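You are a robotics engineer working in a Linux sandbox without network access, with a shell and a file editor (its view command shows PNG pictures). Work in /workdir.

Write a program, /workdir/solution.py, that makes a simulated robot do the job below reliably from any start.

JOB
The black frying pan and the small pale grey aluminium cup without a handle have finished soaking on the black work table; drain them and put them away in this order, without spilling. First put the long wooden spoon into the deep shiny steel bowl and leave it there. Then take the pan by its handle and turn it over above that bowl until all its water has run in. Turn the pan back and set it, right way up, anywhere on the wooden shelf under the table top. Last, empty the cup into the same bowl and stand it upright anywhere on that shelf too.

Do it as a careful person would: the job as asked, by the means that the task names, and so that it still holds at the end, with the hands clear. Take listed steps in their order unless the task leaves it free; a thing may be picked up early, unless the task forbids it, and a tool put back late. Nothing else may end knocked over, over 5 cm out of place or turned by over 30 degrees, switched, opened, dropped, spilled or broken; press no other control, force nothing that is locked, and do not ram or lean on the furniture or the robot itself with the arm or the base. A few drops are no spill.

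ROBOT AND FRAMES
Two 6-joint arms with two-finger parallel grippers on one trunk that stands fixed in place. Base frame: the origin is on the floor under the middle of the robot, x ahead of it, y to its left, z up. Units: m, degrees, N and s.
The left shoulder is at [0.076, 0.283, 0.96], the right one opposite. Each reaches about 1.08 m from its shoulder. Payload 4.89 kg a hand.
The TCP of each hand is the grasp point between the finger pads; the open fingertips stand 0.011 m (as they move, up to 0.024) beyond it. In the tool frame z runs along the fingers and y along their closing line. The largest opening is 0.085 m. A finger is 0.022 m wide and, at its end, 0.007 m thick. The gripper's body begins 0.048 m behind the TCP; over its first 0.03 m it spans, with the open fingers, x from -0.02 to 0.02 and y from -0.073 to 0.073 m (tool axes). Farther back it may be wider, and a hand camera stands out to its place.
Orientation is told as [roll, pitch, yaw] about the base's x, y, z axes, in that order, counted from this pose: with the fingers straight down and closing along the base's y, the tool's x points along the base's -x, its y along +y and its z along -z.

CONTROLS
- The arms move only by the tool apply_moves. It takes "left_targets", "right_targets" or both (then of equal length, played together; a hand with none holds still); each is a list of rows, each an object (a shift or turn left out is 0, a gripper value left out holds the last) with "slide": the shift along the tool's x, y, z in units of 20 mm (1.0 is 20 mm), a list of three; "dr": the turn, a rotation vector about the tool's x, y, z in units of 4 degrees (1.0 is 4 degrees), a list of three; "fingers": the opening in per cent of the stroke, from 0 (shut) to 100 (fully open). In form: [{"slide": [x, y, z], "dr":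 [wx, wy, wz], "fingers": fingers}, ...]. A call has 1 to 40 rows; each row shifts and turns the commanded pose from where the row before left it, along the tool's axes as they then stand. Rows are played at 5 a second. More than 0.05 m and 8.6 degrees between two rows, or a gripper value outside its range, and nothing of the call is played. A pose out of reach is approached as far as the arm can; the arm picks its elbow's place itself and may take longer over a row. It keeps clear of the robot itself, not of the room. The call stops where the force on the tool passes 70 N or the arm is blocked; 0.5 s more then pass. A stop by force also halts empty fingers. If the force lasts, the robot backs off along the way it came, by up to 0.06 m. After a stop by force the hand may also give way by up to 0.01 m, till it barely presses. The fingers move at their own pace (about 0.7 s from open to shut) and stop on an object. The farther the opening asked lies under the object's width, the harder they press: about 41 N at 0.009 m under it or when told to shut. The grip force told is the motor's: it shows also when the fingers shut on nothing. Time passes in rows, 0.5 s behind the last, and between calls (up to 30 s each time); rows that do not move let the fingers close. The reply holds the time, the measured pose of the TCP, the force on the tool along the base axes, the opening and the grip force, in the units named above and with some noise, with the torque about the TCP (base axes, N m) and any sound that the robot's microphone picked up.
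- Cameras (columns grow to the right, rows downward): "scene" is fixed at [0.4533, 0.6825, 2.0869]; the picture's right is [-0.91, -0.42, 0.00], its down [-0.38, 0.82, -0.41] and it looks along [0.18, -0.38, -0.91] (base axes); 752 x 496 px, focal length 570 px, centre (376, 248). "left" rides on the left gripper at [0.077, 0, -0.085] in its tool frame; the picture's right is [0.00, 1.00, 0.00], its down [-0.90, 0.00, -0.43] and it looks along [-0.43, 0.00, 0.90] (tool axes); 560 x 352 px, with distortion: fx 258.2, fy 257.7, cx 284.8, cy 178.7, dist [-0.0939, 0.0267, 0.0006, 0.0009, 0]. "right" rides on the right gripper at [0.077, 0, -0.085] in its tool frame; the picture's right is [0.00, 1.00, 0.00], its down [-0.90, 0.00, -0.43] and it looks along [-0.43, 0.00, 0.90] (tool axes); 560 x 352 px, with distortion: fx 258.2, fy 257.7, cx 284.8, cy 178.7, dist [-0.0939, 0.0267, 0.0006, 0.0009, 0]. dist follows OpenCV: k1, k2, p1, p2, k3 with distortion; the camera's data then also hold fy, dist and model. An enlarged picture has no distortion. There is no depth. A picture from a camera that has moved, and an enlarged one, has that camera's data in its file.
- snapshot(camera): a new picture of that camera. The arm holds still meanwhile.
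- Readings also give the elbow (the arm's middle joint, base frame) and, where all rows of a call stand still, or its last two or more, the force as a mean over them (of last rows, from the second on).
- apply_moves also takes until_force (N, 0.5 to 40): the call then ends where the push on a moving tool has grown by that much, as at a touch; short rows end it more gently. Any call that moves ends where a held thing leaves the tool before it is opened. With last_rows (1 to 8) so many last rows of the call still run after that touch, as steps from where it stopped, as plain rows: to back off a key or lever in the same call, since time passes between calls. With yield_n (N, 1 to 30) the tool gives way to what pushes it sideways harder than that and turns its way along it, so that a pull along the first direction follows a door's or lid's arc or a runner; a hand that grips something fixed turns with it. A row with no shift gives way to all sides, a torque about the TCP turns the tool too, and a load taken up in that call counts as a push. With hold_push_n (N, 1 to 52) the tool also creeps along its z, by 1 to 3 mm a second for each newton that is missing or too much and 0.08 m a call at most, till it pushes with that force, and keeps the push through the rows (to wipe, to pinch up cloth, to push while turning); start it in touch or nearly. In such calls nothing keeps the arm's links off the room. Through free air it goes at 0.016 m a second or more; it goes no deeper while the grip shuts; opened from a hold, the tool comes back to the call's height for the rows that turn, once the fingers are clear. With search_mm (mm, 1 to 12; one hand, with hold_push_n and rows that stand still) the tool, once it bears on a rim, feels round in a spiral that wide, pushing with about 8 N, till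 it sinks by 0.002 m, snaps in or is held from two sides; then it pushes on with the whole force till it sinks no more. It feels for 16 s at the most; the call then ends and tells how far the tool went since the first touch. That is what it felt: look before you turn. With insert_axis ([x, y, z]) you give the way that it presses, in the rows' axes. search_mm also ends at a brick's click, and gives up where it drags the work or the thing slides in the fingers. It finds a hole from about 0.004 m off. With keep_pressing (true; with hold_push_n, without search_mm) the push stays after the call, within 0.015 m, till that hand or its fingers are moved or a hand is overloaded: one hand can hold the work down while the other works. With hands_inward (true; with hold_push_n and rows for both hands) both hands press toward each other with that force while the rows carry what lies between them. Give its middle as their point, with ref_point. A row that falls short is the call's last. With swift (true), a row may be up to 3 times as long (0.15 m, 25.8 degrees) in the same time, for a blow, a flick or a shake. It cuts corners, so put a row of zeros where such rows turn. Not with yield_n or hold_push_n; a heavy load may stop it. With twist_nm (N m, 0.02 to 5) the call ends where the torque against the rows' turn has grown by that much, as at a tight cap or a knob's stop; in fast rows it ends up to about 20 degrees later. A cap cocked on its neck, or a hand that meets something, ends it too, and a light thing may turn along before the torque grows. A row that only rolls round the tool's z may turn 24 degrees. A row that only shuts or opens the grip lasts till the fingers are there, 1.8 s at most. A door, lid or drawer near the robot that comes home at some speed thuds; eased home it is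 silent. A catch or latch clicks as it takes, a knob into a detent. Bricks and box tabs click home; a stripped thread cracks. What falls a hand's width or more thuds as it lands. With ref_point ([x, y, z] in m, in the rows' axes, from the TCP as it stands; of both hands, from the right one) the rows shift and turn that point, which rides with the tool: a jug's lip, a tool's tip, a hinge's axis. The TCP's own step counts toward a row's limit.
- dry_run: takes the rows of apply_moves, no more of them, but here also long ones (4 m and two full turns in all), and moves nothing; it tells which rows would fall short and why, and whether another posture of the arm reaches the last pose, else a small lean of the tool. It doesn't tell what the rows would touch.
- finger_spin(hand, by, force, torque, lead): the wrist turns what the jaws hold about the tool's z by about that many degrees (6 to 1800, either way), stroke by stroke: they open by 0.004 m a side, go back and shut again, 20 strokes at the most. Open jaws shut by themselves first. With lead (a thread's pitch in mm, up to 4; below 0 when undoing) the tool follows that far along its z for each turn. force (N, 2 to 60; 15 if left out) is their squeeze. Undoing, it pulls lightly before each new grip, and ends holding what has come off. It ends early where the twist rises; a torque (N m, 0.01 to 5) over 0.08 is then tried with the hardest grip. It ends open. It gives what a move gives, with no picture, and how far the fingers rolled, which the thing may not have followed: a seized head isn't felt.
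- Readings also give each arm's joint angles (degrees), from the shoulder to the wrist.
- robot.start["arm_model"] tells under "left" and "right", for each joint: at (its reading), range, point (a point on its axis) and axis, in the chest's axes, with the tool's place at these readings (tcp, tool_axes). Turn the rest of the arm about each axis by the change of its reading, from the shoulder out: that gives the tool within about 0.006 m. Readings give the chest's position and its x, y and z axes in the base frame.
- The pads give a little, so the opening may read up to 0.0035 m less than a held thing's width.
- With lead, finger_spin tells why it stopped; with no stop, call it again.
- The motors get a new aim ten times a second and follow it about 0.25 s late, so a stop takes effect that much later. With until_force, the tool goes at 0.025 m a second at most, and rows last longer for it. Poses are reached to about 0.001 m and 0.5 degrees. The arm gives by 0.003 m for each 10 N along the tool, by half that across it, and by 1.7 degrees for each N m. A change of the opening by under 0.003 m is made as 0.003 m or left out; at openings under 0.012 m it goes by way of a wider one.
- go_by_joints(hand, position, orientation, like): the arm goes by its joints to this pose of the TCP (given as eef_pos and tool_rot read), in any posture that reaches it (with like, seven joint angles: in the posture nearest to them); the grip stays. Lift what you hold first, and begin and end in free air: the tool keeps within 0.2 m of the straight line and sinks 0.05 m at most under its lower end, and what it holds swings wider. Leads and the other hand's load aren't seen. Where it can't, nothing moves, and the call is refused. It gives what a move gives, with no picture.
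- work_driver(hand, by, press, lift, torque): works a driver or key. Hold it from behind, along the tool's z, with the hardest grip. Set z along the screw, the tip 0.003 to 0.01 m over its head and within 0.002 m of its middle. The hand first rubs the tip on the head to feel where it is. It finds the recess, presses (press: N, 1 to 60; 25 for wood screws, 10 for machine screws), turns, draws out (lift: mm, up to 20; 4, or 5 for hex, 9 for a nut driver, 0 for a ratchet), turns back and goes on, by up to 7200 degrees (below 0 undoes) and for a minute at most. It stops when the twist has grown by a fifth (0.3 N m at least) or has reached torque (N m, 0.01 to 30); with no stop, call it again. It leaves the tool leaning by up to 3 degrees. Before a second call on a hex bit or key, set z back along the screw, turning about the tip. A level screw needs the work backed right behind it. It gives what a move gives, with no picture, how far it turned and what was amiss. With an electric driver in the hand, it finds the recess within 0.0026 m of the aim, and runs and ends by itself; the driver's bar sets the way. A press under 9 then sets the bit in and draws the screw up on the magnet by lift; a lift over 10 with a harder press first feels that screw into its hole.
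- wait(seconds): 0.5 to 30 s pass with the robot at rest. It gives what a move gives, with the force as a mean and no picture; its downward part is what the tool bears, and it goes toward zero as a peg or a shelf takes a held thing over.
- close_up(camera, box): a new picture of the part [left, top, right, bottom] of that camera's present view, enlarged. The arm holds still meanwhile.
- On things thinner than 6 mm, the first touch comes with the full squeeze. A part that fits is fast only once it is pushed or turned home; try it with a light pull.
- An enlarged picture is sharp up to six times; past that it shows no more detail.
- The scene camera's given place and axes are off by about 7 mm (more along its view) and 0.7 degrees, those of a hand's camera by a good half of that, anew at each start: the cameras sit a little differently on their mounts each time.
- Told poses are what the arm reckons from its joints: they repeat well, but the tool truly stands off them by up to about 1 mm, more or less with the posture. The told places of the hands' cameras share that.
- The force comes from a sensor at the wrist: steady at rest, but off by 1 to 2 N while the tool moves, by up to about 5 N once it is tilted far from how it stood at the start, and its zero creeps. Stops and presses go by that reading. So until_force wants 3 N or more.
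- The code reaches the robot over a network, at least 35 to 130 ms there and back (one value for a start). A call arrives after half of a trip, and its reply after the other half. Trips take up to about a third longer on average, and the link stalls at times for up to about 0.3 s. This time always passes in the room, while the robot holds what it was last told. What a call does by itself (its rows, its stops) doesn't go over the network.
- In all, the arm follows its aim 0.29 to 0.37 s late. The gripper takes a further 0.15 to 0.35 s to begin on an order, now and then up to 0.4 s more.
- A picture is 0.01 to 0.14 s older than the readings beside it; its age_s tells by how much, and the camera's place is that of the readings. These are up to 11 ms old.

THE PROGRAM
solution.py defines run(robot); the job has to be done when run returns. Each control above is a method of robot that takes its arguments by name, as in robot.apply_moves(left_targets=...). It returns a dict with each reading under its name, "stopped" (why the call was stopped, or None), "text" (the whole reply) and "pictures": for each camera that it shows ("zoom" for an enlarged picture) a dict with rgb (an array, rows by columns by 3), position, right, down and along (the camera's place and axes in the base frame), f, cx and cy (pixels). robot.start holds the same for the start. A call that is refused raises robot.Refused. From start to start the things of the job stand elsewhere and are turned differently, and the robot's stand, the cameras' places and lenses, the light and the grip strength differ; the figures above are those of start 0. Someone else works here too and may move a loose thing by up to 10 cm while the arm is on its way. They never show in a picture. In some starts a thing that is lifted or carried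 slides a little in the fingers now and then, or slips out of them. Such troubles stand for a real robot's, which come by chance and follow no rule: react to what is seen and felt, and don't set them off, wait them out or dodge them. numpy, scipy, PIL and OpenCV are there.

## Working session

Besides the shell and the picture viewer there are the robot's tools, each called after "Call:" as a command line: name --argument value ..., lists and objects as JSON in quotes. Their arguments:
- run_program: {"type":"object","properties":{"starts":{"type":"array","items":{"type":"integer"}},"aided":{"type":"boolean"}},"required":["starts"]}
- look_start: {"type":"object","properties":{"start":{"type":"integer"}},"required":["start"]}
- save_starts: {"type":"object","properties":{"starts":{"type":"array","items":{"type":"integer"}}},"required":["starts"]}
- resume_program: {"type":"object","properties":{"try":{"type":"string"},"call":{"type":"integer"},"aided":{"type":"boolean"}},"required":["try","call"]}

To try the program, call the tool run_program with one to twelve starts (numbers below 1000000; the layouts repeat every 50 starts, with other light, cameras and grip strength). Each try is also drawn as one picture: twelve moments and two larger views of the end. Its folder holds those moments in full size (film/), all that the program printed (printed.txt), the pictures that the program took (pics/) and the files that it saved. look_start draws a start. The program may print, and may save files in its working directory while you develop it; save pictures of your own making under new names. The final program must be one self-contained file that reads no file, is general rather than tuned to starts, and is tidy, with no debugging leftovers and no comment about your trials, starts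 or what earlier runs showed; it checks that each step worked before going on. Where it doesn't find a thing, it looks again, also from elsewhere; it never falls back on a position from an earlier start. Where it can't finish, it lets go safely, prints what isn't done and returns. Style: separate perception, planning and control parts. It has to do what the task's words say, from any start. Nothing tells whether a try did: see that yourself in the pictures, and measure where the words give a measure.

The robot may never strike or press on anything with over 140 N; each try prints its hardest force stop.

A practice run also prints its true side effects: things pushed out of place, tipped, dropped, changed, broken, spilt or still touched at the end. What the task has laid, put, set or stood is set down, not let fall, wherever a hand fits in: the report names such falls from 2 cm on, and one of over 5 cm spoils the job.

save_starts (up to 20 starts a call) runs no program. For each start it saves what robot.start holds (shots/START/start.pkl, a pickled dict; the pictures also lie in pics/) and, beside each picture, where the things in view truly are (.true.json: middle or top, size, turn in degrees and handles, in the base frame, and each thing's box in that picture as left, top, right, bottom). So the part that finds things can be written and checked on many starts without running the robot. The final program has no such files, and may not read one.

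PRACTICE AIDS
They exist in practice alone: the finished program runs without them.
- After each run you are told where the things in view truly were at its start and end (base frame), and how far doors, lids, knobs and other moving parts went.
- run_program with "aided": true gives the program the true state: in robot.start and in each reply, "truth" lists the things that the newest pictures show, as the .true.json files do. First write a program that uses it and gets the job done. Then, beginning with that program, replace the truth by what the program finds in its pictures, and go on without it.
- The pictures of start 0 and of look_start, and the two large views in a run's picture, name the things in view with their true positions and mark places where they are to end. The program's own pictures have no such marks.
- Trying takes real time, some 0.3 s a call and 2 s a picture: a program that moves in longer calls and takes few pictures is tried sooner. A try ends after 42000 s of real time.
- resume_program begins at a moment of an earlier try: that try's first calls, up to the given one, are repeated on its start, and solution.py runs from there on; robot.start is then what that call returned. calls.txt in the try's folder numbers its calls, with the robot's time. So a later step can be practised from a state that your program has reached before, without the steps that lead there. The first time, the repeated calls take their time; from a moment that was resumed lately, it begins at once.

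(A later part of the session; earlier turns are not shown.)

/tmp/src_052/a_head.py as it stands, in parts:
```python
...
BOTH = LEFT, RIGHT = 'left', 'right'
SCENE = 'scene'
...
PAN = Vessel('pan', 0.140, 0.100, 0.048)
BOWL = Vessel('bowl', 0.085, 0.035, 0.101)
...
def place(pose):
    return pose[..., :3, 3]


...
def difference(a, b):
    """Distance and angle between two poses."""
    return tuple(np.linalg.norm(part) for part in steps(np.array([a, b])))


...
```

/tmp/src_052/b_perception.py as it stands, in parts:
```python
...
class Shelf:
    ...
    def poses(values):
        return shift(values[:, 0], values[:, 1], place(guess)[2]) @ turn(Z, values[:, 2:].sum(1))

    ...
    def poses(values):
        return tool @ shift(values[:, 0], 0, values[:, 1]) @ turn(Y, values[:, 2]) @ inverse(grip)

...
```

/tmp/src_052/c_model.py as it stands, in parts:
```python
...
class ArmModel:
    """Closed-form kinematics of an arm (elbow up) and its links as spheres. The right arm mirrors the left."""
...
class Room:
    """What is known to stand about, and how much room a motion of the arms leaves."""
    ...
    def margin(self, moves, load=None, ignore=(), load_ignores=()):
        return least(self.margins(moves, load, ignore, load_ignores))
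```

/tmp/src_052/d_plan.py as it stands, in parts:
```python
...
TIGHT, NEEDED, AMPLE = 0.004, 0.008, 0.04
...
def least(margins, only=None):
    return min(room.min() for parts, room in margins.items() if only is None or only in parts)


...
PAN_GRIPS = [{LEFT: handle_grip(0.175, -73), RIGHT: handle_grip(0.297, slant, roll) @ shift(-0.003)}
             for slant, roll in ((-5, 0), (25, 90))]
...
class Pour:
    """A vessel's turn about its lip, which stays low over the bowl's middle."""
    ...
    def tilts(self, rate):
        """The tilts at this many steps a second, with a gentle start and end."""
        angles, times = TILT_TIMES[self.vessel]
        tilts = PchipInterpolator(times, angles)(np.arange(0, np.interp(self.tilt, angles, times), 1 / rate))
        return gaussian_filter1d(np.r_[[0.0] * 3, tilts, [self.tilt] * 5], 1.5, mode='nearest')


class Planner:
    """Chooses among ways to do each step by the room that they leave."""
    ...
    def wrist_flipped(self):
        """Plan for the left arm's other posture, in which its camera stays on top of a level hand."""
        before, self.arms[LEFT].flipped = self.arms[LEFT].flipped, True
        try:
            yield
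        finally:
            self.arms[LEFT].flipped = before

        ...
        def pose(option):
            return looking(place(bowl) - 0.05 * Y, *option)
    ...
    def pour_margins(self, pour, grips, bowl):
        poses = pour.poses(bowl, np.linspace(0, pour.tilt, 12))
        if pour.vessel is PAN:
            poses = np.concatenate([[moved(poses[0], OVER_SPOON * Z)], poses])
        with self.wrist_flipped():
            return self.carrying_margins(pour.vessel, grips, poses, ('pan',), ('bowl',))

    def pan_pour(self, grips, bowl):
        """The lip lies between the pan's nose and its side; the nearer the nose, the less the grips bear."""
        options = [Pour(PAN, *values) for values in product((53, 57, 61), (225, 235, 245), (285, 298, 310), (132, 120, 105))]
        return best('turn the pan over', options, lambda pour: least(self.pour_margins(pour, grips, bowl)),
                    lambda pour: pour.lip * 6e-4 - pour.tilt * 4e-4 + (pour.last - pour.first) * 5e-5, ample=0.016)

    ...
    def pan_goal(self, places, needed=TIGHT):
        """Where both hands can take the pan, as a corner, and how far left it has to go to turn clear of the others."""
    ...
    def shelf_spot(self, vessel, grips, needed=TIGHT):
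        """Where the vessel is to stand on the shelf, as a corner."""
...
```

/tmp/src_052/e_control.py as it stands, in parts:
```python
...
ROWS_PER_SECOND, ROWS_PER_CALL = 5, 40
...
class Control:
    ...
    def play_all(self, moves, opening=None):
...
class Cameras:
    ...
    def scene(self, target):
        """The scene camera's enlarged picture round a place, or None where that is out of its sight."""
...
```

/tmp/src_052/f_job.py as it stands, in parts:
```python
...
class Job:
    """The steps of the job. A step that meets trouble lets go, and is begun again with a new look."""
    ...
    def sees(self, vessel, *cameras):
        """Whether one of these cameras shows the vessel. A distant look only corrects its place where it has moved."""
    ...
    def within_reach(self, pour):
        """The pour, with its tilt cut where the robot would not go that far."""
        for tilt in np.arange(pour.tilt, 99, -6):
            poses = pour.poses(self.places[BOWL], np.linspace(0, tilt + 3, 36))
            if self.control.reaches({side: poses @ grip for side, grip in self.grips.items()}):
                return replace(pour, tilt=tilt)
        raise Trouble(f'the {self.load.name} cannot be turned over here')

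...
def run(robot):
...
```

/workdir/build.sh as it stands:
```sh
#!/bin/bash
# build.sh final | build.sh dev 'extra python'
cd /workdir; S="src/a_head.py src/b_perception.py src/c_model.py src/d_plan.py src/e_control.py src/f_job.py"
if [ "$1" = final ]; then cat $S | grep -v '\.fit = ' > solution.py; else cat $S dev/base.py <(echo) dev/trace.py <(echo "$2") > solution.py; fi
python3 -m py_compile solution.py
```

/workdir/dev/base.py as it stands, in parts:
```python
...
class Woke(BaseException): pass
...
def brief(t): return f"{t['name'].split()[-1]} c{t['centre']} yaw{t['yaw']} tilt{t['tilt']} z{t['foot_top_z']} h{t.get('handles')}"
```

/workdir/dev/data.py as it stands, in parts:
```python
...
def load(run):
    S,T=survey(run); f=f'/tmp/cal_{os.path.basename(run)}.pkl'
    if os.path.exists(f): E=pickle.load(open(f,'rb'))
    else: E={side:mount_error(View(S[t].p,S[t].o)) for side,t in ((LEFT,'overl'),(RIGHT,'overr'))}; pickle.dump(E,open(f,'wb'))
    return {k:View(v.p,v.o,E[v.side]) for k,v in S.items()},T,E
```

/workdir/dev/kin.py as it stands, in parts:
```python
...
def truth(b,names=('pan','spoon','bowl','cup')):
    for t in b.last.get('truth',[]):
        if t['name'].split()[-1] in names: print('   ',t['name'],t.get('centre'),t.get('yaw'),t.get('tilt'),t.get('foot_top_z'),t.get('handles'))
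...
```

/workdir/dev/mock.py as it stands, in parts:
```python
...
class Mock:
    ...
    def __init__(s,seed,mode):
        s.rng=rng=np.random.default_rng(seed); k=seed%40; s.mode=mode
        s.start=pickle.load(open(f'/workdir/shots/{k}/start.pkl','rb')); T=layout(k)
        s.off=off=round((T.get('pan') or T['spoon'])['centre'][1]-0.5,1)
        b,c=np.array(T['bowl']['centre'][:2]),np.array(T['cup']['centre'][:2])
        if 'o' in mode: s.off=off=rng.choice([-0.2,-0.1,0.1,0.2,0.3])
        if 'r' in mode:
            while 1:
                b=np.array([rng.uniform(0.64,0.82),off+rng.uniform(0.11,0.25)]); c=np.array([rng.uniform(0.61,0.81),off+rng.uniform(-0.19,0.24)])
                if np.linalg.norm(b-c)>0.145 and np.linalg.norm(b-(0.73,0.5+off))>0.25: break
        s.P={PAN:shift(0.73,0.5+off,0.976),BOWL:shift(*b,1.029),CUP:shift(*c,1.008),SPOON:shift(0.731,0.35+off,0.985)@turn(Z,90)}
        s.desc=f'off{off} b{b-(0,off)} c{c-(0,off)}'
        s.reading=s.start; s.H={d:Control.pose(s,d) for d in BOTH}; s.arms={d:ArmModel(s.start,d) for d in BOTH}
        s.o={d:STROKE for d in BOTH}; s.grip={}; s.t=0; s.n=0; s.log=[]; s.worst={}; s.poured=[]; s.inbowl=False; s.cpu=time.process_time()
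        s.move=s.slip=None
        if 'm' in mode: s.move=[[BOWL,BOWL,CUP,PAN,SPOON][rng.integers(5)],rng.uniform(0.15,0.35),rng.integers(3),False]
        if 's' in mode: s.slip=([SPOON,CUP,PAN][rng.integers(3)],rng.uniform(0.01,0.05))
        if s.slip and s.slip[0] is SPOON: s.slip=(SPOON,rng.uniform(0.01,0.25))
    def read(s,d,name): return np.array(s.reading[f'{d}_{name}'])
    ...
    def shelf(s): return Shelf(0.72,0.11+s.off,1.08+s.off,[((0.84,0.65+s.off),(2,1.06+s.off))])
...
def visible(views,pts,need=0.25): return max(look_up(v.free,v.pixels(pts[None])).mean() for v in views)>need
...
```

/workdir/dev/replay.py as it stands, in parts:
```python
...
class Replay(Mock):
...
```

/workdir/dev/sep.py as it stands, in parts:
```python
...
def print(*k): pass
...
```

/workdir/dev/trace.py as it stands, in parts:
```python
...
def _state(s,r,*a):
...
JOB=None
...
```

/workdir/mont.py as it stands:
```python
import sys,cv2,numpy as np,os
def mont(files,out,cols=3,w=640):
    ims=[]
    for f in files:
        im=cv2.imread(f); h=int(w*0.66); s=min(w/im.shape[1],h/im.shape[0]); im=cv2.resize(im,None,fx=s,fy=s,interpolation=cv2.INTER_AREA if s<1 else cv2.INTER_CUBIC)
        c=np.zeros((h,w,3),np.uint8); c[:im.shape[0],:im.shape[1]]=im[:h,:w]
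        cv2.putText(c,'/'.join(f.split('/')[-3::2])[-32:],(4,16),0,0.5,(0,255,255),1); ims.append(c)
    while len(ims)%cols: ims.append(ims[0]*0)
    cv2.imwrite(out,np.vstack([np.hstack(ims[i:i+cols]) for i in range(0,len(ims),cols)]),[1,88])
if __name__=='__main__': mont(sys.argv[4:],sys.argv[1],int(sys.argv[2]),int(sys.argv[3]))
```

View /workdir/v/a.jpg

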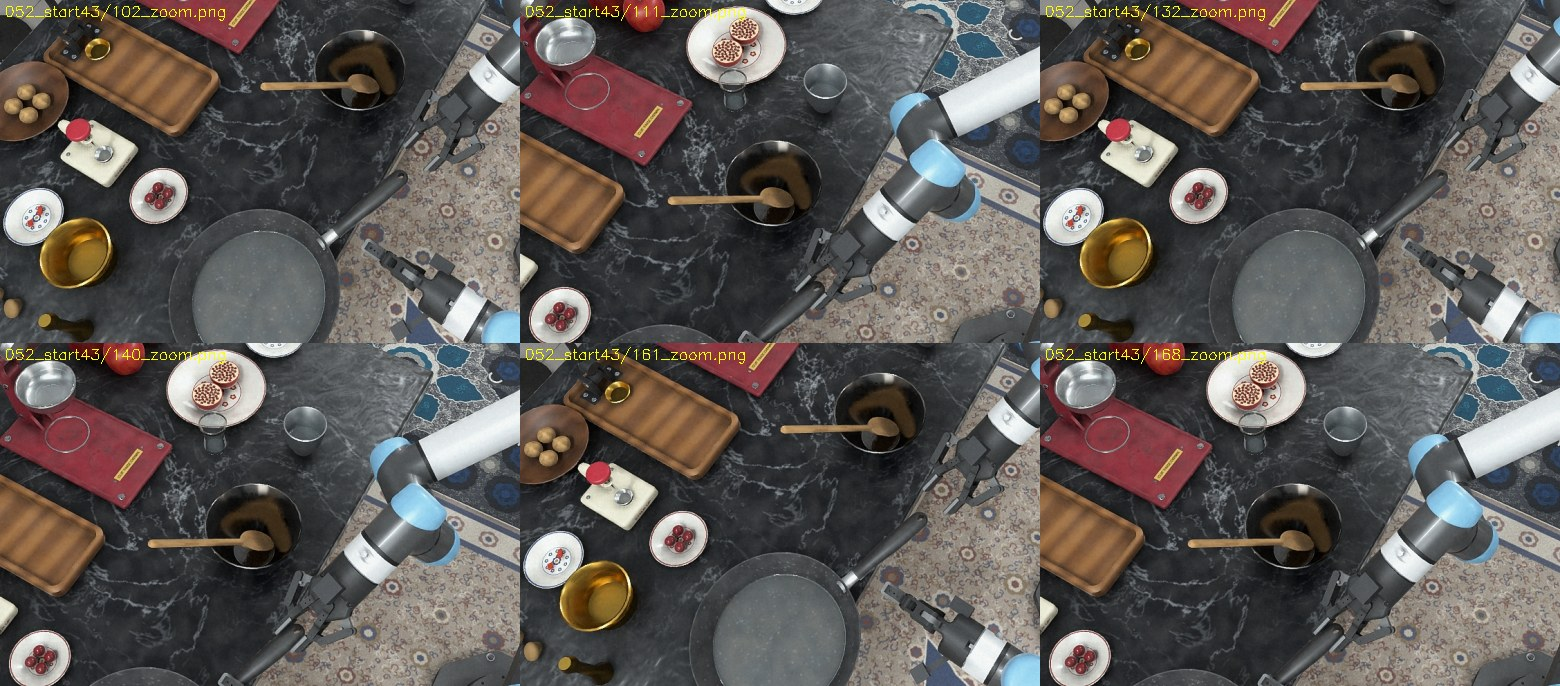

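```bash
cd /workdir && P=runs/052_start43; python3 mont.py v/a.jpg 3 520 $P/pics/072_zoom.png $P/pics/080_zoom.png $P/pics/065_right.png; cat > dev/p43.py <<'EOF'
import sys; a=sys.argv[1:]; __name__='x'
exec(open('/workdir/dev/mock.py').read().split('def visible(views')[0])
exec('from PIL import Image'+open('/workdir/dev/replay.py').read().split('from PIL import Image')[1].split('def pairs')[0])
_c=Planner.choose_pan_grips
def c(s,places):
    for s.pan_grips in PAN_GRIPS:
        options=[Pour(PAN,*v) for v in product((53,57,61),(225,235,245),(285,298,310),(132,120,105))]
        print('  pour',round(max(least(s.pour_margins(o,s.pan_grips,places[BOWL])) for o in options),4),end='')
        for n,f in (('goal',lambda:s.pan_goal(places,NEEDED)),('shelf',lambda:s.shelf_spot(PAN,s.pan_grips,NEEDED))):
            try:
                with s.wrist_flipped(): f()
            except Trouble: print(' no',n,end='')
    _c(s,places); print(' ->',[g is s.pan_grips for g in PAN_GRIPS],{getattr(k,'name','spoon'):place(v) for k,v in places.items()},s.edge,s.shelf)
Planner.choose_pan_grips=c
def d(s,level_up):
    s.sees(BOWL,SCENE); print(place(s.places[BOWL])); raise Stop
Job.drain_pan=d
for r_ in a:
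    print(r_); M=Replay(r_)
    try: run(M)
    except Stop: pass
EOF
OMP_NUM_THREADS=1 python3 dev/p43.py runs/052_start43
```

```text
runs/052_start43
  pour 0.0256  pour 0.0256 -> [True, False] {'pan': array([0.728, 0.497, 0.976]), 'bowl': array([0.693, 0.221, 1.029]), 'cup': array([ 0.724, -0.03 ,  1.008]), 'spoon': array([0.729, 0.35 , 0.984])} 0.5692579832893228 Shelf(front=np.float64(0.7128452882508806), right=np.float64(0.10952671586952234), left=np.float64(1.0695267158695234), taken=[((np.float64(0.832778905363021), np.float64(0.6545267158695228)), (2.0, np.float64(1.0545267158695233)))])
  pour 0.0256  pour 0.0256 -> [True, False] {'pan': array([0.727, 0.501, 0.976]), 'bowl': array([0.693, 0.221, 1.029]), 'cup': array([ 0.724, -0.03 ,  1.008]), 'spoon': array([0.677, 0.194, 0.933])} 0.5692579832893228 Shelf(front=np.float64(0.7128452882508806), right=np.float64(0.10952671586952234), left=np.float64(1.0695267158695234), taken=[((np.float64(0.832778905363021), np.float64(0.6545267158695228)), (2.0, np.float64(1.0545267158695233)))])
  pour 0.0256  pour 0.0256 -> [True, False] {'pan': array([0.652, 0.646, 0.976]), 'bowl': array([0.693, 0.221, 1.029]), 'cup': array([ 0.724, -0.03 ,  1.008]), 'spoon': array([0.677, 0.194, 0.933])} 0.5692579832893228 Shelf(front=np.float64(0.7128452882508806), right=np.float64(0.10952671586952234), left=np.float64(1.0695267158695234), taken=[((np.float64(0.832778905363021), np.float64(0.6545267158695228)), (2.0, np.float64(1.0545267158695233)))])
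[0.693 0.221 1.029]
```

View /workdir/v/a.jpg

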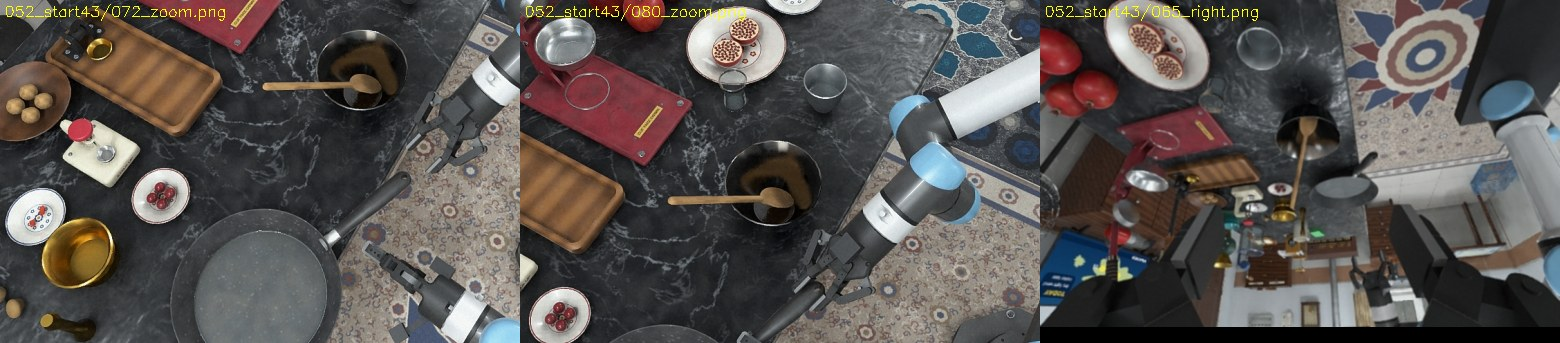

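```bash
cd /workdir && sed -i 's/k=seed%40/k=seed%50/' dev/mock.py && OMP_NUM_THREADS=1 python3 dev/p43.py runs/052_start43 | cut -c1-200; python3 - <<'EOF'
import sys; __name__='x'
exec(open('/workdir/dev/mock.py').read().split('def visible(views')[0])
for k in range(50):
    s=pickle.load(open(f'/workdir/shots/{k}/start.pkl','rb')); A=ArmModel(s,LEFT)
    J=np.array(s['left_joint angles'])[A.JOINTS]
    print(k,A.base,np.array([A.upper,A.fore,A.aside,A.wrist,A.hand]),J,s['left_eef_pos']) if k in(0,3,5,32,33) or k>39 or abs(A.hand-0.3)>9 else None
EOF
```

```text
runs/052_start43
  pour 0.0257  pour 0.0257 -> [True, False] {'pan': array([0.728, 0.497, 0.976]), 'bowl': array([0.693, 0.221, 1.029]), 'cup': array([ 0.724, -0.03 ,  1.008]), 'spoon': array([0.729, 0.35 , 0.984])} 0
  pour 0.0257  pour 0.0257 -> [True, False] {'pan': array([0.727, 0.501, 0.976]), 'bowl': array([0.693, 0.221, 1.029]), 'cup': array([ 0.724, -0.03 ,  1.008]), 'spoon': array([0.677, 0.194, 0.933])} 0
  pour 0.0257  pour 0.0257 -> [True, False] {'pan': array([0.652, 0.646, 0.976]), 'bowl': array([0.693, 0.221, 1.029]), 'cup': array([ 0.724, -0.03 ,  1.008]), 'spoon': array([0.677, 0.194, 0.933])} 0
[0.693 0.221 1.029]
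0 [0.06 0.42 0.96] [0.425 0.392 0.134 0.1   0.242] [ -6.6 -11.5  79.9  68.4  90.   -6.6] [0.4526, 0.3301, 1.2786]
3 [0.06 0.42 0.96] [0.425 0.392 0.134 0.1   0.242] [-23.2 -12.9  80.9  68.1  90.  -23.2] [0.4522, 0.442, 1.2787]
5 [0.06 0.42 0.96] [0.425 0.392 0.134 0.1   0.242] [-14.6 -25.6  79.6  54.1  90.  -14.6] [0.3201, 0.349, 1.3316]
32 [0.06 0.42 0.96] [0.425 0.392 0.134 0.1   0.242] [ -9.1 -33.1  79.5  46.5  90.   -9. ] [0.2313, 0.3115, 1.3443]
33 [0.06 0.42 0.96] [0.425 0.392 0.134 0.1   0.242] [-28.  -29.4  76.   46.6  90.  -28. ] [0.2781, 0.3843, 1.3574]
40 [0.06 0.42 0.96] [0.425 0.392 0.134 0.1   0.242] [ -6.1 -20.9  78.7  57.8  90.   -6.2] [0.3528, 0.3166, 1.3241]
41 [0.06 0.42 0.96] [0.425 0.392 0.134 0.1   0.242] [-27.8 -12.6  80.7  68.1  90.  -27.8] [0.4505, 0.4741, 1.2789]
42 [0.06 0.42 0.96] [0.425 0.392 0.134 0.1   0.242] [ -6.3 -16.6  66.9  50.2  89.9  -6.4] [0.3529, 0.3171, 1.3757]
43 [0.06 0.42 0.96] [0.425 0.392 0.134 0.1   0.242] [ -6.6 -22.4  82.4  60.1  90.1  -6.6] [0.3512, 0.3191, 1.3068]
44 [0.06 0.42 0.96] [0.425 0.392 0.134 0.1   0.242] [ 14.3 -17.1  74.6  57.5  89.9  14.2] [0.3227, 0.2144, 1.335]
45 [0.06 0.42 0.96] [0.425 0.392 0.134 0.1   0.242] [40.  10.1 58.5 68.6 90.  40.1] [0.3871, -0.0296, 1.2788]
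46 [0.06 0.42 0.96] [0.425 0.392 0.134 0.1   0.242] [-11.1 -14.8  82.3  67.5  90.  -11.1] [0.4328, 0.3561, 1.2789]
47 [0.06 0.42 0.96] [0.425 0.392 0.134 0.1   0.242] [ -6.4 -20.5  77.3  56.8  90.   -6.4] [0.3525, 0.3179, 1.331]
48 [0.06 0.42 0.96] [0.425 0.392 0.134 0.1   0.242] [-12.9 -16.   83.1  67.1  90.  -12.9] [0.425, 0.3663, 1.2789]
49 [0.06 0.42 0.96] [0.425 0.392 0.134 0.1   0.242] [ -5.9 -19.8  75.9  56.2  90.   -5.9] [0.3541, 0.3157, 1.3363]
```

```bash
cd /workdir && cat > dev/p43.py <<'EOF'
import sys; a=sys.argv[1:]; __name__='x'
exec(open('/workdir/dev/mock.py').read().split('def visible(views')[0])
exec('from PIL import Image'+open('/workdir/dev/replay.py').read().split('from PIL import Image')[1].split('def pairs')[0])
_best=best; SHOW=[False]
def best(what,options,margin,*a,**k):
    options=list(options)
    if SHOW[0]:
        o=max(options,key=margin); seen=[]; orig=Room.margins
        def m(s,*a,**k): r=orig(s,*a,**k); seen.append(r); return r
        Room.margins=m; v=margin(o); Room.margins=orig
        w=min(seen,key=least); keys=sorted(w,key=lambda q:w[q].min())[:3]
        print('   ',what,f'{v*1000:.1f}',[('/'.join(q),round(w[q].min()*1000),int(w[q].argmin())) for q in keys],o if isinstance(o,np.ndarray) else (o.lip,o.first,o.last,o.tilt))
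    return _best(what,options,margin,*a,**k)
_c=Planner.choose_pan_grips; N=[0]
def c(s,places):
    N[0]+=1
    if N[0]==3:
        SHOW[0]=True; print(s.edge,s.shelf.front,s.shelf.right)
        for s.pan_grips in PAN_GRIPS:
            with suppress(Trouble): s.pan_goal(places,NEEDED)
            with suppress(Trouble): s.pan_pour(s.pan_grips,places[BOWL])
            with suppress(Trouble),s.wrist_flipped(): s.shelf_spot(PAN,s.pan_grips,NEEDED)
        SHOW[0]=False; raise Stop
    _c(s,places)
Planner.choose_pan_grips=c
for r_ in a:
    print(r_); M=Replay(r_); N[0]=0
    try: run(M)
    except Stop: pass
EOF
export OMP_NUM_THREADS=1; (python3 dev/p43.py runs/052_start4{3,6} > /tmp/p1.txt 2>&1 & python3 dev/p43.py runs/052_start4{0,1} > /tmp/p2.txt 2>&1; wait); cat /tmp/p1.txt /tmp/p2.txt; cat runs/052_start43/pics/008_left.json
```

```text
runs/052_start43
0.5692579832893228 0.7128452882508806 0.10952671586952234
    turn the pan 15.2 [('left/table', 15, 1), ('left/joints', 16, 0), ('left/itself', 29, 0)] [   0.659    0.521    0.976 -124.       0.       0.   ]
    turn the pan over 25.7 [('left/itself', 26, 10), ('load/spoon', 27, 11), ('right/itself', 31, 1)] (61, 225, 285, 105)
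    stand the pan on the shelf 11.7 [('right/joints', 12, 0), ('left/shelf', 14, 0), ('load/right leg', 15, 0)] [  0.838   0.265   0.473 222.      0.      0.   ]
    turn the pan 15.2 [('left/table', 15, 1), ('left/joints', 16, 0), ('left/itself', 29, 0)] [   0.659    0.521    0.976 -124.       0.       0.   ]
    turn the pan over 25.7 [('left/itself', 26, 10), ('load/spoon', 27, 11), ('left/right', 42, 8)] (61, 225, 285, 105)
    stand the pan on the shelf 20.1 [('left/shelf', 20, 0), ('left/table', 29, 0), ('load/right leg', 31, 0)] [  0.838   0.28    0.473 216.      0.      0.   ]
runs/052_start46
0.5715314598983133 0.7161230757120745 0.10918295851304105
    turn the pan 18.3 [('left/itself', 18, 0), ('left/table', 21, 1), ('left/joints', 27, 0)] [   0.662    0.451    0.976 -128.       0.       0.   ]
    turn the pan over 20.1 [('left/itself', 20, 11), ('load/tall things', 21, 4), ('load/spoon', 24, 9)] (57, 225, 285, 105)
    stand the pan on the shelf 11.7 [('right/joints', 12, 0), ('left/shelf', 14, 0), ('load/right leg', 15, 0)] [  0.841   0.264   0.473 222.      0.      0.   ]
    turn the pan 18.3 [('left/itself', 18, 0), ('left/table', 21, 1), ('left/joints', 27, 0)] [   0.662    0.451    0.976 -128.       0.       0.   ]
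    turn the pan over 20.1 [('left/itself', 20, 11), ('load/tall things', 21, 4), ('load/spoon', 24, 9)] (57, 225, 285, 105)
    stand the pan on the shelf 20.8 [('left/table', 21, 0), ('left/joints', 49, 0), ('left/itself', 54, 0)] [  0.841   0.279   0.473 213.      0.      0.   ]
runs/052_start40
0.5713026127472088 0.7156593733033305 0.10794811759466161
    turn the pan 13.2 [('left/table', 13, 1), ('left/joints', 15, 0), ('left/itself', 40, 0)] [   0.661    0.554    0.976 -122.       0.       0.   ]
    turn the pan over 25.7 [('left/itself', 26, 10), ('load/spoon', 26, 11), ('right/itself', 32, 1)] (61, 225, 285, 105)
    stand the pan on the shelf 11.7 [('right/joints', 12, 0), ('left/shelf', 14, 0), ('load/right leg', 15, 0)] [  0.841   0.263   0.473 222.      0.      0.   ]
    turn the pan 13.2 [('left/table', 13, 1), ('left/joints', 15, 0), ('left/itself', 40, 0)] [   0.661    0.554    0.976 -122.       0.       0.   ]
    turn the pan over 25.7 [('left/itself', 26, 10), ('load/spoon', 26, 11), ('left/cup', 40, 12)] (61, 225, 285, 105)
    stand the pan on the shelf 20.8 [('left/table', 21, 0), ('left/joints', 49, 0), ('left/itself', 54, 0)] [  0.841   0.278   0.473 213.      0.      0.   ]
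runs/052_start41
0.5701514125025022 0.713684220933289 0.11420315623380106
    turn the pan 17.7 [('left/table', 18, 1), ('left/joints', 20, 0), ('left/itself', 23, 0)] [   0.66     0.489    0.976 -126.       0.       0.   ]
    turn the pan over 21.8 [('left/cup', 22, 11), ('load/spoon', 24, 9), ('left/itself', 26, 10)] (61, 235, 285, 105)
    stand the pan on the shelf 11.6 [('right/joints', 12, 0), ('left/shelf', 14, 0), ('load/right leg', 15, 0)] [  0.839   0.269   0.473 222.      0.      0.   ]
    turn the pan 17.7 [('left/table', 18, 1), ('left/joints', 20, 0), ('left/itself', 23, 0)] [   0.66     0.489    0.976 -126.       0.       0.   ]
    turn the pan over 21.8 [('left/cup', 22, 11), ('load/spoon', 24, 9), ('left/itself', 26, 10)] (61, 235, 285, 105)
    stand the pan on the shelf 20.1 [('left/shelf', 20, 0), ('left/table', 29, 0), ('load/right leg', 31, 0)] [  0.839   0.284   0.473 216.      0.      0.   ]
{"position": [0.3282, 0.5952, 0.9714], "right": [-0.0004, 1.0, -0.0019], "down": [0.699, 0.0015, 0.7151], "along": [0.7152, -0.0011, -0.699], "f": 258.2, "cx": 284.8, "cy": 178.7, "fy": 257.7, "dist": [-0.0939, 0.0267, 0.0006, 0.0009, 0], "model": "radial", "age_s": 0.043}
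```

```bash
cd /workdir && ls -la runs/052_start40 | head; sed -n '1,3p;69,72p' runs/052_start40/calls.txt | cut -c1-300; cat runs/052_start43/printed.txt; P=runs/052_start43/pics; python3 mont.py v/a.jpg 3 520 $P/032_left.png $P/033_right.png $P/034_right.png $P/037_left.png $P/063_left.png $P/064_right.png
```

```text
total 2156
drwxr-xr-x   4 agent agent    4096 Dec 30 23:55 .
drwxr-xr-x 171 agent agent    4096 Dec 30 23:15 ..
-rw-r--r--   1 agent agent    2449 Jan  1  1970 calls.txt
drwxr-xr-x   2 agent agent    4096 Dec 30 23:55 film
-rw-r--r--   1 agent agent 2091958 Jan  1  1970 film.png
drwxr-xr-x   2 agent agent    4096 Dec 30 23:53 pics
-rw-r--r--   1 agent agent      84 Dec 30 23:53 printed.txt
-rw-r--r--   1 agent agent   89468 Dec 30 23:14 solution.py
1 2.5 s apply_moves
2 2.6 s snapshot
3 2.8 s snapshot
69 177.5 s dry_run
70 186.2 s apply_moves
71 194.9 s apply_moves
72 197.6 s apply_moves
Trouble: there is no room to turn the pan over
Trouble: there is no room to turn the pan over
Trouble: there is no room to turn the pan over
Trouble: there is no room to turn the pan over
Not done: drain the pan and set it on the shelf; empty the cup and stand it on the shelf
```

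View /workdir/v/a.jpg

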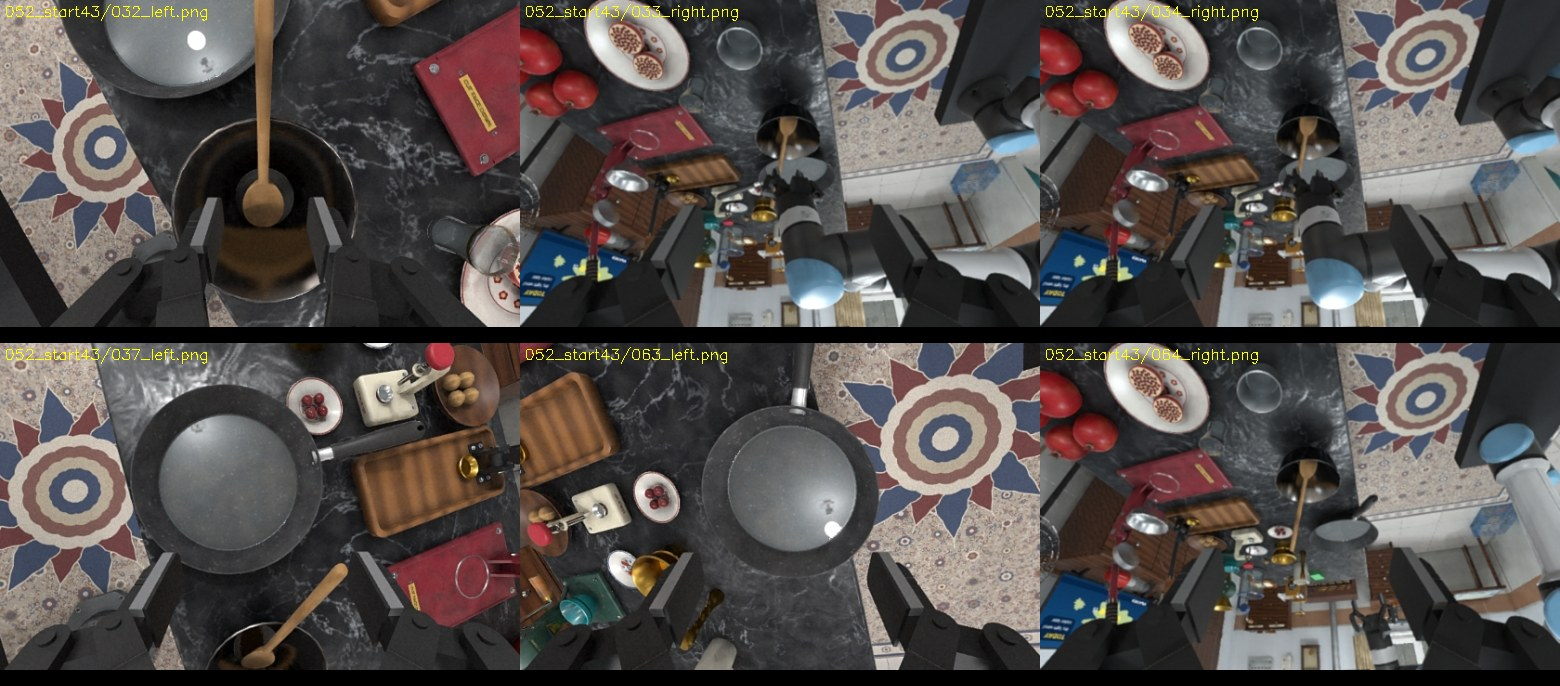

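```bash
cd /workdir && cat > /tmp/extra.py <<'EOF'
_cpg=Planner.choose_pan_grips
def _cpg2(s,places):
    _cpg(s,places); print('   grips',[g is s.pan_grips for g in PAN_GRIPS].index(True),'spoon',JOB.spoon_heading,{getattr(k,'name','spoon'):place(v) for k,v in places.items()},flush=True)
Planner.choose_pan_grips=_cpg2
_pp=Planner.pan_pour
def _pp2(s,grips,bowl):
    try: return _pp(s,grips,bowl)
    except Trouble:
        m=s.pour_margins(Pour(PAN,57,235,298,120),grips,bowl); print('   NOROOM',{k:(round(v.min(),3),v.argmin()) for k,v in m.items() if v.min()<0.02},flush=True); raise
Planner.pan_pour=_pp2
def _pour(s,pour,pace_back):
    pour,bowl=s.within_reach(pour),s.places[BOWL]; T=pour.tilts(ROWS_PER_SECOND); poses=pour.poses(bowl,T); print('pour',pour.lip,pour.first,pour.last,pour.tilt)
    for a,b in ((0,40),(40,50),(50,56),(56,62),(62,70),(70,len(T))):
        s.control.play_all({side:poses[a:b]@grip for side,grip in s.grips.items()})
        s.cameras.scene(place(bowl)); print('POUR',round(T[b-1]),_state(s,None),[ (d[0],np.round(difference(s.aims[d],s.control.pose(d)),3).tolist()) for d in BOTH],brief(W.truth['bowl']),brief(W.truth['spoon']),flush=True)
    raise Woke()
Job.pour=_pour
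TRIES=2
EOF
./build.sh dev "$(cat /tmp/extra.py)"
```

```text
(no output)
```

Call:
run_program --starts '[40,43]' --aided true

```text
start 40: the program ran to its end; ended at 201 s after 97 calls; force stops 0; side effects: frying pan tipped; frying pan is still touched; something was spilt; picture: runs/054_start40/film.png
truly, at the start (base frame, m): wooden spoon middle [0.731, 0.5, 0.984], turned -90.0 degrees; deep steel bowl middle [0.672, 0.227, 0.978], turned 88.0 degrees; frying pan middle [0.818, 0.5, 0.971], turned 0.0 degrees; aluminium cup middle [0.611, -0.14, 0.968], turned -117.0 degrees
truly, at the end (base frame, m): wooden spoon middle [0.706, 0.29, 1.035], turned -120.0 degrees; deep steel bowl middle [0.672, 0.226, 0.978], turned 88.0 degrees; frying pan middle [0.557, 0.155, 1.186], turned -122.0 degrees; aluminium cup middle [0.611, -0.14, 0.968], turned -117.0 degrees
truly, parts that move: cherry stoner plunger slides from 0 (shut) to 22 (open) mm: -0 at the start, -0 to -0 on the way, -0 at the end; nutcracker lever turns from 0 (shut) to 80 (open) degrees: 0 at the start, 0 to 0 on the way, 0 at the end
1, 0.6] o21.2 g41 | l F[1.5, -1.2, -14.1] o18.8 g41 | in hand [[-4, -13, -2], [-4, -4, 0]] tilt1 foot1.18
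   t=172 #75 find_vessel bowl ['scene'] d1.13 fit0.36 [0.671 0.228 1.029] [-1, 2, 0] h0.0 p0.0 r0.0 cpu0.1
   t=177 #76 carry r F[-0.9, -0.9, -0.9] o21.2 g40 | l F[1.9, -0.9, -13.5] o18.8 g41 | in hand [[-4, -15, -1], [-4, -6, -1]] tilt1 foot1.053
   t=177 #78 find_vessel bowl ['scene'] d1.13 fit0.32 [0.672 0.229 1.029] [0, 3, 0] h0.0 p0.0 r0.0 cpu0.1
   t=177 #79 within_reach 57 245 298 132
pour 57 245 298 132
POUR 29 r F[1.8, 0.3, -0.4] o21.2 g41 | l F[-0.3, -3.2, -12.9] o18.8 g40 | in hand [[-4, -18, 0], [-4, -5, -1]] tilt29 foot0.989 [('l', [0.002, 0.248]), ('r', [0.003, 0.547])] bowl c[0.672, 0.226, 0.978] yaw88.0 tilt0 z[0.928, 1.029] hNone spoon c[0.706, 0.29, 1.035] yaw-120.0 tilt44 z[0.924, 1.146] h[[0.728, 0.328, 1.075]]
POUR 42 r F[2.5, 3.5, -0.4] o21.2 g41 | l F[-1.5, -7.3, -12.4] o18.8 g40 | in hand [[-5, -20, 1], [-5, -6, -1]] tilt42 foot0.969 [('l', [0.002, 0.574]), ('r', [0.003, 0.419])] bowl c[0.672, 0.226, 0.978] yaw88.0 tilt0 z[0.928, 1.029] hNone spoon c[0.706, 0.29, 1.035] yaw-120.0 tilt44 z[0.924, 1.146] h[[0.728, 0.328, 1.075]]
POUR 54 r F[2.8, 4.3, -0.3] o21.2 g41 | l F[-2.4, -8.6, -11.2] o18.8 g41 | in hand [[-4, -22, 2], [-4, -6, 0]] tilt54 foot0.963 [('l', [0.002, 0.628]), ('r', [0.003, 0.275])] bowl c[0.672, 0.226, 0.978] yaw88.0 tilt0 z[0.928, 1.029] hNone spoon c[0.706, 0.29, 1.035] yaw-120.0 tilt44 z[0.923, 1.146] h[[0.728, 0.328, 1.075]]
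POUR 67 r F[3.3, 4.3, 0.5] o21.2 g41 | l F[-1.6, -9.3, -11.4] o18.8 g40 | in hand [[-4, -23, 3], [-4, -4, -1]] tilt66 foot0.961 [('l', [0.002, 0.575]), ('r', [0.004, 0.108])] bowl c[0.672, 0.226, 0.978] yaw88.0 tilt0 z[0.928, 1.029] hNone spoon c[0.706, 0.29, 1.035] yaw-120.0 tilt44 z[0.923, 1.146] h[[0.728, 0.328, 1.075]]
POUR 86 r F[2.8, 6.2, 1.4] o21.2 g41 | l F[-0.2, -11.3, -11.7] o18.8 g41 | in hand [[-3, -24, 3], [-4, -5, -1]] tilt85 foot0.965 [('l', [0.003, 0.915]), ('r', [0.004, 0.242])] bowl c[0.672, 0.226, 0.978] yaw88.0 tilt0 z[0.928, 1.029] hNone spoon c[0.706, 0.29, 1.035] yaw-120.0 tilt44 z[0.923, 1.146] h[[0.728, 0.328, 1.075]]
POUR 132 r F[-1.7, 5.2, 0.9] o21.2 g41 | l F[3.6, -9.0, -10.9] o18.8 g40 | in hand [[-5, -25, 9], [-4, -4, -1]] tilt130 foot0.961 [('l', [0.002, 0.745]), ('r', [0.004, 0.717])] bowl c[0.672, 0.226, 0.978] yaw88.0 tilt0 z[0.928, 1.029] hNone spoon c[0.706, 0.29, 1.035] yaw-120.0 tilt44 z[0.923, 1.146] h[[0.728, 0.328, 1.075]]
ENDED
real 1680 sim 200

start 43: the program ran to its end; ended at 200 s after 95 calls; force stops 0; side effects: frying pan tipped; frying pan is still touched; picture: runs/054_start43/film.png
truly, at the start (base frame, m): wooden spoon middle [0.731, 0.5, 0.984], turned -90.0 degrees; deep steel bowl middle [0.695, 0.224, 0.978], turned 0.0 degrees; frying pan middle [0.818, 0.5, 0.971], turned 0.0 degrees; aluminium cup middle [0.724, -0.027, 0.968], turned -159.0 degrees
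truly, at the end (base frame, m): wooden spoon middle [0.731, 0.286, 1.034], turned -120.0 degrees; deep steel bowl middle [0.695, 0.223, 0.978], turned 0.0 degrees; frying pan middle [0.584, 0.139, 1.184], turned -126.0 degrees; aluminium cup middle [0.724, -0.027, 0.968], turned -159.0 degrees; tea glass middle [0.88, 0.06, 0.969], turned -90.0 degrees
truly, parts that move: cherry stoner plunger slides from 0 (shut) to 22 (open) mm: -0 at the start, -0 to -0 on the way, -0 at the end; nutcracker lever turns from 0 (shut) to 80 (open) degrees: 0 at the start, 0 to 0 on the way, 0 at the end
-2, -1]] tilt2 foot1.181
   t=172 #73 find_vessel bowl ['scene'] d1.16 fit0.50 [0.693 0.222 1.029] [-2, -1, 0] h0.0 p0.0 r0.0 cpu0.1
   t=176 #74 carry r F[1.8, 4.6, 5.9] o21.1 g22 | l F[-3.2, -7.9, -17.0] o19.1 g22 | in hand [[-2, -3, 0], [-1, -3, 1]] tilt2 foot1.051
   t=176 #76 find_vessel bowl ['scene'] d1.16 fit0.44 [0.693 0.222 1.029] [-2, -1, 0] h0.0 p0.0 r0.0 cpu0.1
   t=176 #77 within_reach 57 245 298 132
pour 57 245 298 132
POUR 29 r F[1.8, 4.4, 4.3] o21.1 g22 | l F[-3.6, -10.8, -15.2] o19.1 g22 | in hand [[-1, -7, 0], [0, -3, 1]] tilt28 foot0.998 [('l', [0.002, 0.291]), ('r', [0.003, 0.451])] bowl c[0.695, 0.223, 0.978] yaw0.0 tilt0 z[0.928, 1.029] hNone spoon c[0.731, 0.286, 1.034] yaw-120.0 tilt44 z[0.923, 1.146] h[[0.753, 0.324, 1.074]]
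  #81 apply t=188.1 real=56/2.9 | l F[-4.6, -13.1, -13.5] T[-0.46, -0.07, 0.73] o18.8 
POUR 42 r F[2.6, 6.7, 2.3] o21.1 g22 | l F[-4.6, -13.1, -13.5] o18.8 g22 | in hand [[-2, -19, 1], [-3, -5, 0]] tilt44 foot0.967 [('l', [0.002, 0.316]), ('r', [0.004, 0.251])] bowl c[0.695, 0.223, 0.978] yaw0.0 tilt0 z[0.928, 1.029] hNone spoon c[0.731, 0.286, 1.034] yaw-120.0 tilt44 z[0.924, 1.145] h[[0.753, 0.324, 1.074]]
POUR 54 r F[3.1, 7.6, 2.1] o21.1 g22 | l F[-4.8, -14.4, -12.1] o18.5 g22 | in hand [[-1, -23, 1], [-1, -4, -1]] tilt59 foot0.955 [('l', [0.003, 0.286]), ('r', [0.003, 0.404])] bowl c[0.695, 0.223, 0.978] yaw0.0 tilt0 z[0.928, 1.029] hNone spoon c[0.731, 0.286, 1.034] yaw-120.0 tilt44 z[0.924, 1.145] h[[0.753, 0.324, 1.074]]
POUR 67 r F[4.4, 7.1, 2.0] o21.1 g22 | l F[-5.9, -14.6, -12.2] o18.5 g22 | in hand [[-1, -25, 2], [-2, -5, -1]] tilt72 foot0.956 [('l', [0.003, 0.423]), ('r', [0.003, 0.639])] bowl c[0.695, 0.223, 0.978] yaw0.0 tilt0 z[0.928, 1.029] hNone spoon c[0.731, 0.286, 1.034] yaw-120.0 tilt44 z[0.924, 1.145] h[[0.753, 0.324, 1.074]]
POUR 86 r F[4.0, 6.9, 1.8] o21.1 g22 | l F[-5.7, -15.1, -12.2] o18.5 g22 | in hand [[-1, -25, 2], [-2, -5, 0]] tilt90 foot0.967 [('l', [0.002, 0.51]), ('r', [0.004, 0.646])] bowl c[0.695, 0.223, 0.978] yaw0.0 tilt0 z[0.928, 1.029] hNone spoon c[0.731, 0.286, 1.034] yaw-120.0 tilt44 z[0.924, 1.145] h[[0.753, 0.324, 1.074]]
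POUR 132 r F[3.6, 6.7, 3.2] o21.1 g22 | l F[-4.9, -13.7, -14.5] o18.8 g21 | in hand [[-1, -34, 5], [-3, -7, -1]] tilt135 foot0.968 [('l', [0.003, 0.679]), ('r', [0.003, 0.524])] bowl c[0.695, 0.223, 0.978] yaw0.0 tilt0 z[0.928, 1.029] hNone spoon c[0.731, 0.286, 1.034] yaw-120.0 tilt44 z[0.924, 1.145] h[[0.753, 0.324, 1.074]]
ENDED
real 822 sim 200
```

```bash
cd /workdir; grep -E "grips|NOROOM|Trouble|carry|take|real=" runs/054_start40/full.txt | cut -c1-230; echo; grep -E "grips|NOROOM|Trouble|carry|take|real=" runs/054_start43/full.txt | cut -c1-230;  P=runs/054_start40/pics; python3 mont.py v/a.jpg 3 520 $(ls $P/*zoom.png | tail -6)
```

```text
   grips 0 spoon None {'pan': array([0.729, 0.499, 0.976]), 'bowl': array([0.672, 0.229, 1.029]), 'cup': array([ 0.613, -0.141,  1.008]), 'spoon': array([0.731, 0.349, 0.986])}
   t=16 #11 choose_pan_grips 0
   t=30 #17 take l F[-1.1, 1.7, 1.3] o10.8 g41
   t=32 #19 carry l F[-0.5, 1.4, -0.4] o10.8 g40
   t=39 #23 carry l F[0.6, -1.8, -0.9] o10.8 g41
  #25 apply t=41.8 real=7/3.1 | l F[1.2, -1.0, -0.1] T[0.11, 0.15, 0.1] o10.8 stopped in row 12 (left hand): the force on the tool changed by as muc
   grips 0 spoon 60.429763567187486 {'pan': array([0.73 , 0.5  , 0.976]), 'bowl': array([0.672, 0.229, 1.029]), 'cup': array([ 0.613, -0.141,  1.008]), 'spoon': array([0.655, 0.2  , 0.932])}
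   t=50 #36 choose_pan_grips 0
   t=72 #42 take l F[1.2, 0.0, 0.7] o24.0 g40 | in hand [[1, 1, 0], [1, -1, 0]] tilt0 foot0.928
   t=113 #48 carry l F[-0.8, 1.6, -0.3] o24.0 g41 | in hand [[-1, -2, 0], [1, 3, 0]] tilt0 foot0.928
   grips 0 spoon 60.429763567187486 {'pan': array([0.658, 0.653, 0.976]), 'bowl': array([0.672, 0.229, 1.029]), 'cup': array([ 0.613, -0.141,  1.008]), 'spoon': array([0.655, 0.2  , 0.932])}
   t=121 #56 choose_pan_grips 0
   t=150 #65 take r F[-0.2, 0.1, -3.3] o21.2 g41 | l F[-0.4, -3.1, -0.6] o19.6 g41 | in hand [[-2, -3, 0], [-1, -1, 0]] tilt0 foot0.928
   t=154 #67 carry r F[0.1, 1.2, -0.1] o21.2 g40 | l F[-0.3, -2.9, -14.6] o19.2 g41 | in hand [[-2, -2, -2], [-2, -1, 1]] tilt2 foot0.949
   t=158 #69 carry r F[1.3, 1.0, -0.4] o21.2 g40 | l F[-0.2, -2.1, -13.8] o19.2 g41 | in hand [[-2, -3, 0], [-1, -1, 0]] tilt0 foot0.962
  #72 apply t=165.3 real=196/7.8 | l F[0.3, -4.0, -14.8] T[-0.41, 0.12, 0.24] o18.8 
   t=172 #73 carry r F[-0.8, 0.1, 0.6] o21.2 g41 | l F[1.5, -1.2, -14.1] o18.8 g41 | in hand [[-4, -13, -2], [-4, -4, 0]] tilt1 foot1.18
   t=177 #76 carry r F[-0.9, -0.9, -0.9] o21.2 g40 | l F[1.9, -0.9, -13.5] o18.8 g41 | in hand [[-4, -15, -1], [-4, -6, -1]] tilt1 foot1.053

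   grips 0 spoon None {'pan': array([0.728, 0.497, 0.976]), 'bowl': array([0.693, 0.221, 1.029]), 'cup': array([ 0.723, -0.03 ,  1.008]), 'spoon': array([0.729, 0.349, 0.984])}
   t=16 #11 choose_pan_grips 0
   t=30 #17 take l F[0.0, -0.2, 0.2] o10.9 g22
   t=32 #19 carry l F[0.3, 0.0, -0.7] o10.9 g22
   t=39 #23 carry l F[0.0, -0.8, 0.7] o10.9 g22
  #25 apply t=42.0 real=7/3.1 | l F[-0.3, -0.6, 0.5] T[0.02, -0.07, 0.01] o10.9 stopped in row 12 (left hand): the force on the tool changed by as muc
   grips 0 spoon 59.656924718750005 {'pan': array([0.727, 0.5  , 0.976]), 'bowl': array([0.693, 0.221, 1.029]), 'cup': array([ 0.723, -0.03 ,  1.008]), 'spoon': array([0.678, 0.193, 0.933])}
   t=50 #35 choose_pan_grips 0
   t=72 #41 take l F[0.4, -0.2, 0.6] o24.4 g22 | in hand [[2, -1, 0], [2, -2, 0]] tilt0 foot0.928
   t=113 #47 carry l F[-0.4, 1.8, 0.2] o24.4 g22 | in hand [[2, -2, 0], [2, 4, 0]] tilt0 foot0.928
   grips 0 spoon 59.656924718750005 {'pan': array([0.655, 0.647, 0.976]), 'bowl': array([0.693, 0.221, 1.029]), 'cup': array([ 0.723, -0.03 ,  1.008]), 'spoon': array([0.678, 0.193, 0.933])}
   t=121 #54 choose_pan_grips 0
   t=149 #63 take r F[0.5, -0.2, -1.4] o21.1 g22 | l F[-2.8, -4.6, 0.0] o19.5 g22 | in hand [[1, -1, 0], [1, -2, 1]] tilt0 foot0.928
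   t=153 #65 carry r F[0.8, 0.5, 4.0] o21.5 g22 | l F[-2.2, -4.9, -15.8] o19.5 g22 | in hand [[1, 0, -2], [0, -2, 2]] tilt1 foot0.949
   t=156 #67 carry r F[1.4, 2.0, 5.1] o21.5 g22 | l F[-2.3, -6.1, -17.1] o19.5 g22 | in hand [[0, 0, 1], [1, -2, 1]] tilt0 foot0.963
   t=172 #71 carry r F[-1.9, -2.0, 5.8] o21.1 g22 | l F[0.5, -1.8, -17.2] o19.5 g21 | in hand [[0, 1, 1], [0, -2, -1]] tilt2 foot1.181
   t=176 #74 carry r F[1.8, 4.6, 5.9] o21.1 g22 | l F[-3.2, -7.9, -17.0] o19.1 g22 | in hand [[-2, -3, 0], [-1, -3, 1]] tilt2 foot1.051
  #81 apply t=188.1 real=56/2.9 | l F[-4.6, -13.1, -13.5] T[-0.46, -0.07, 0.73] o18.8 
```

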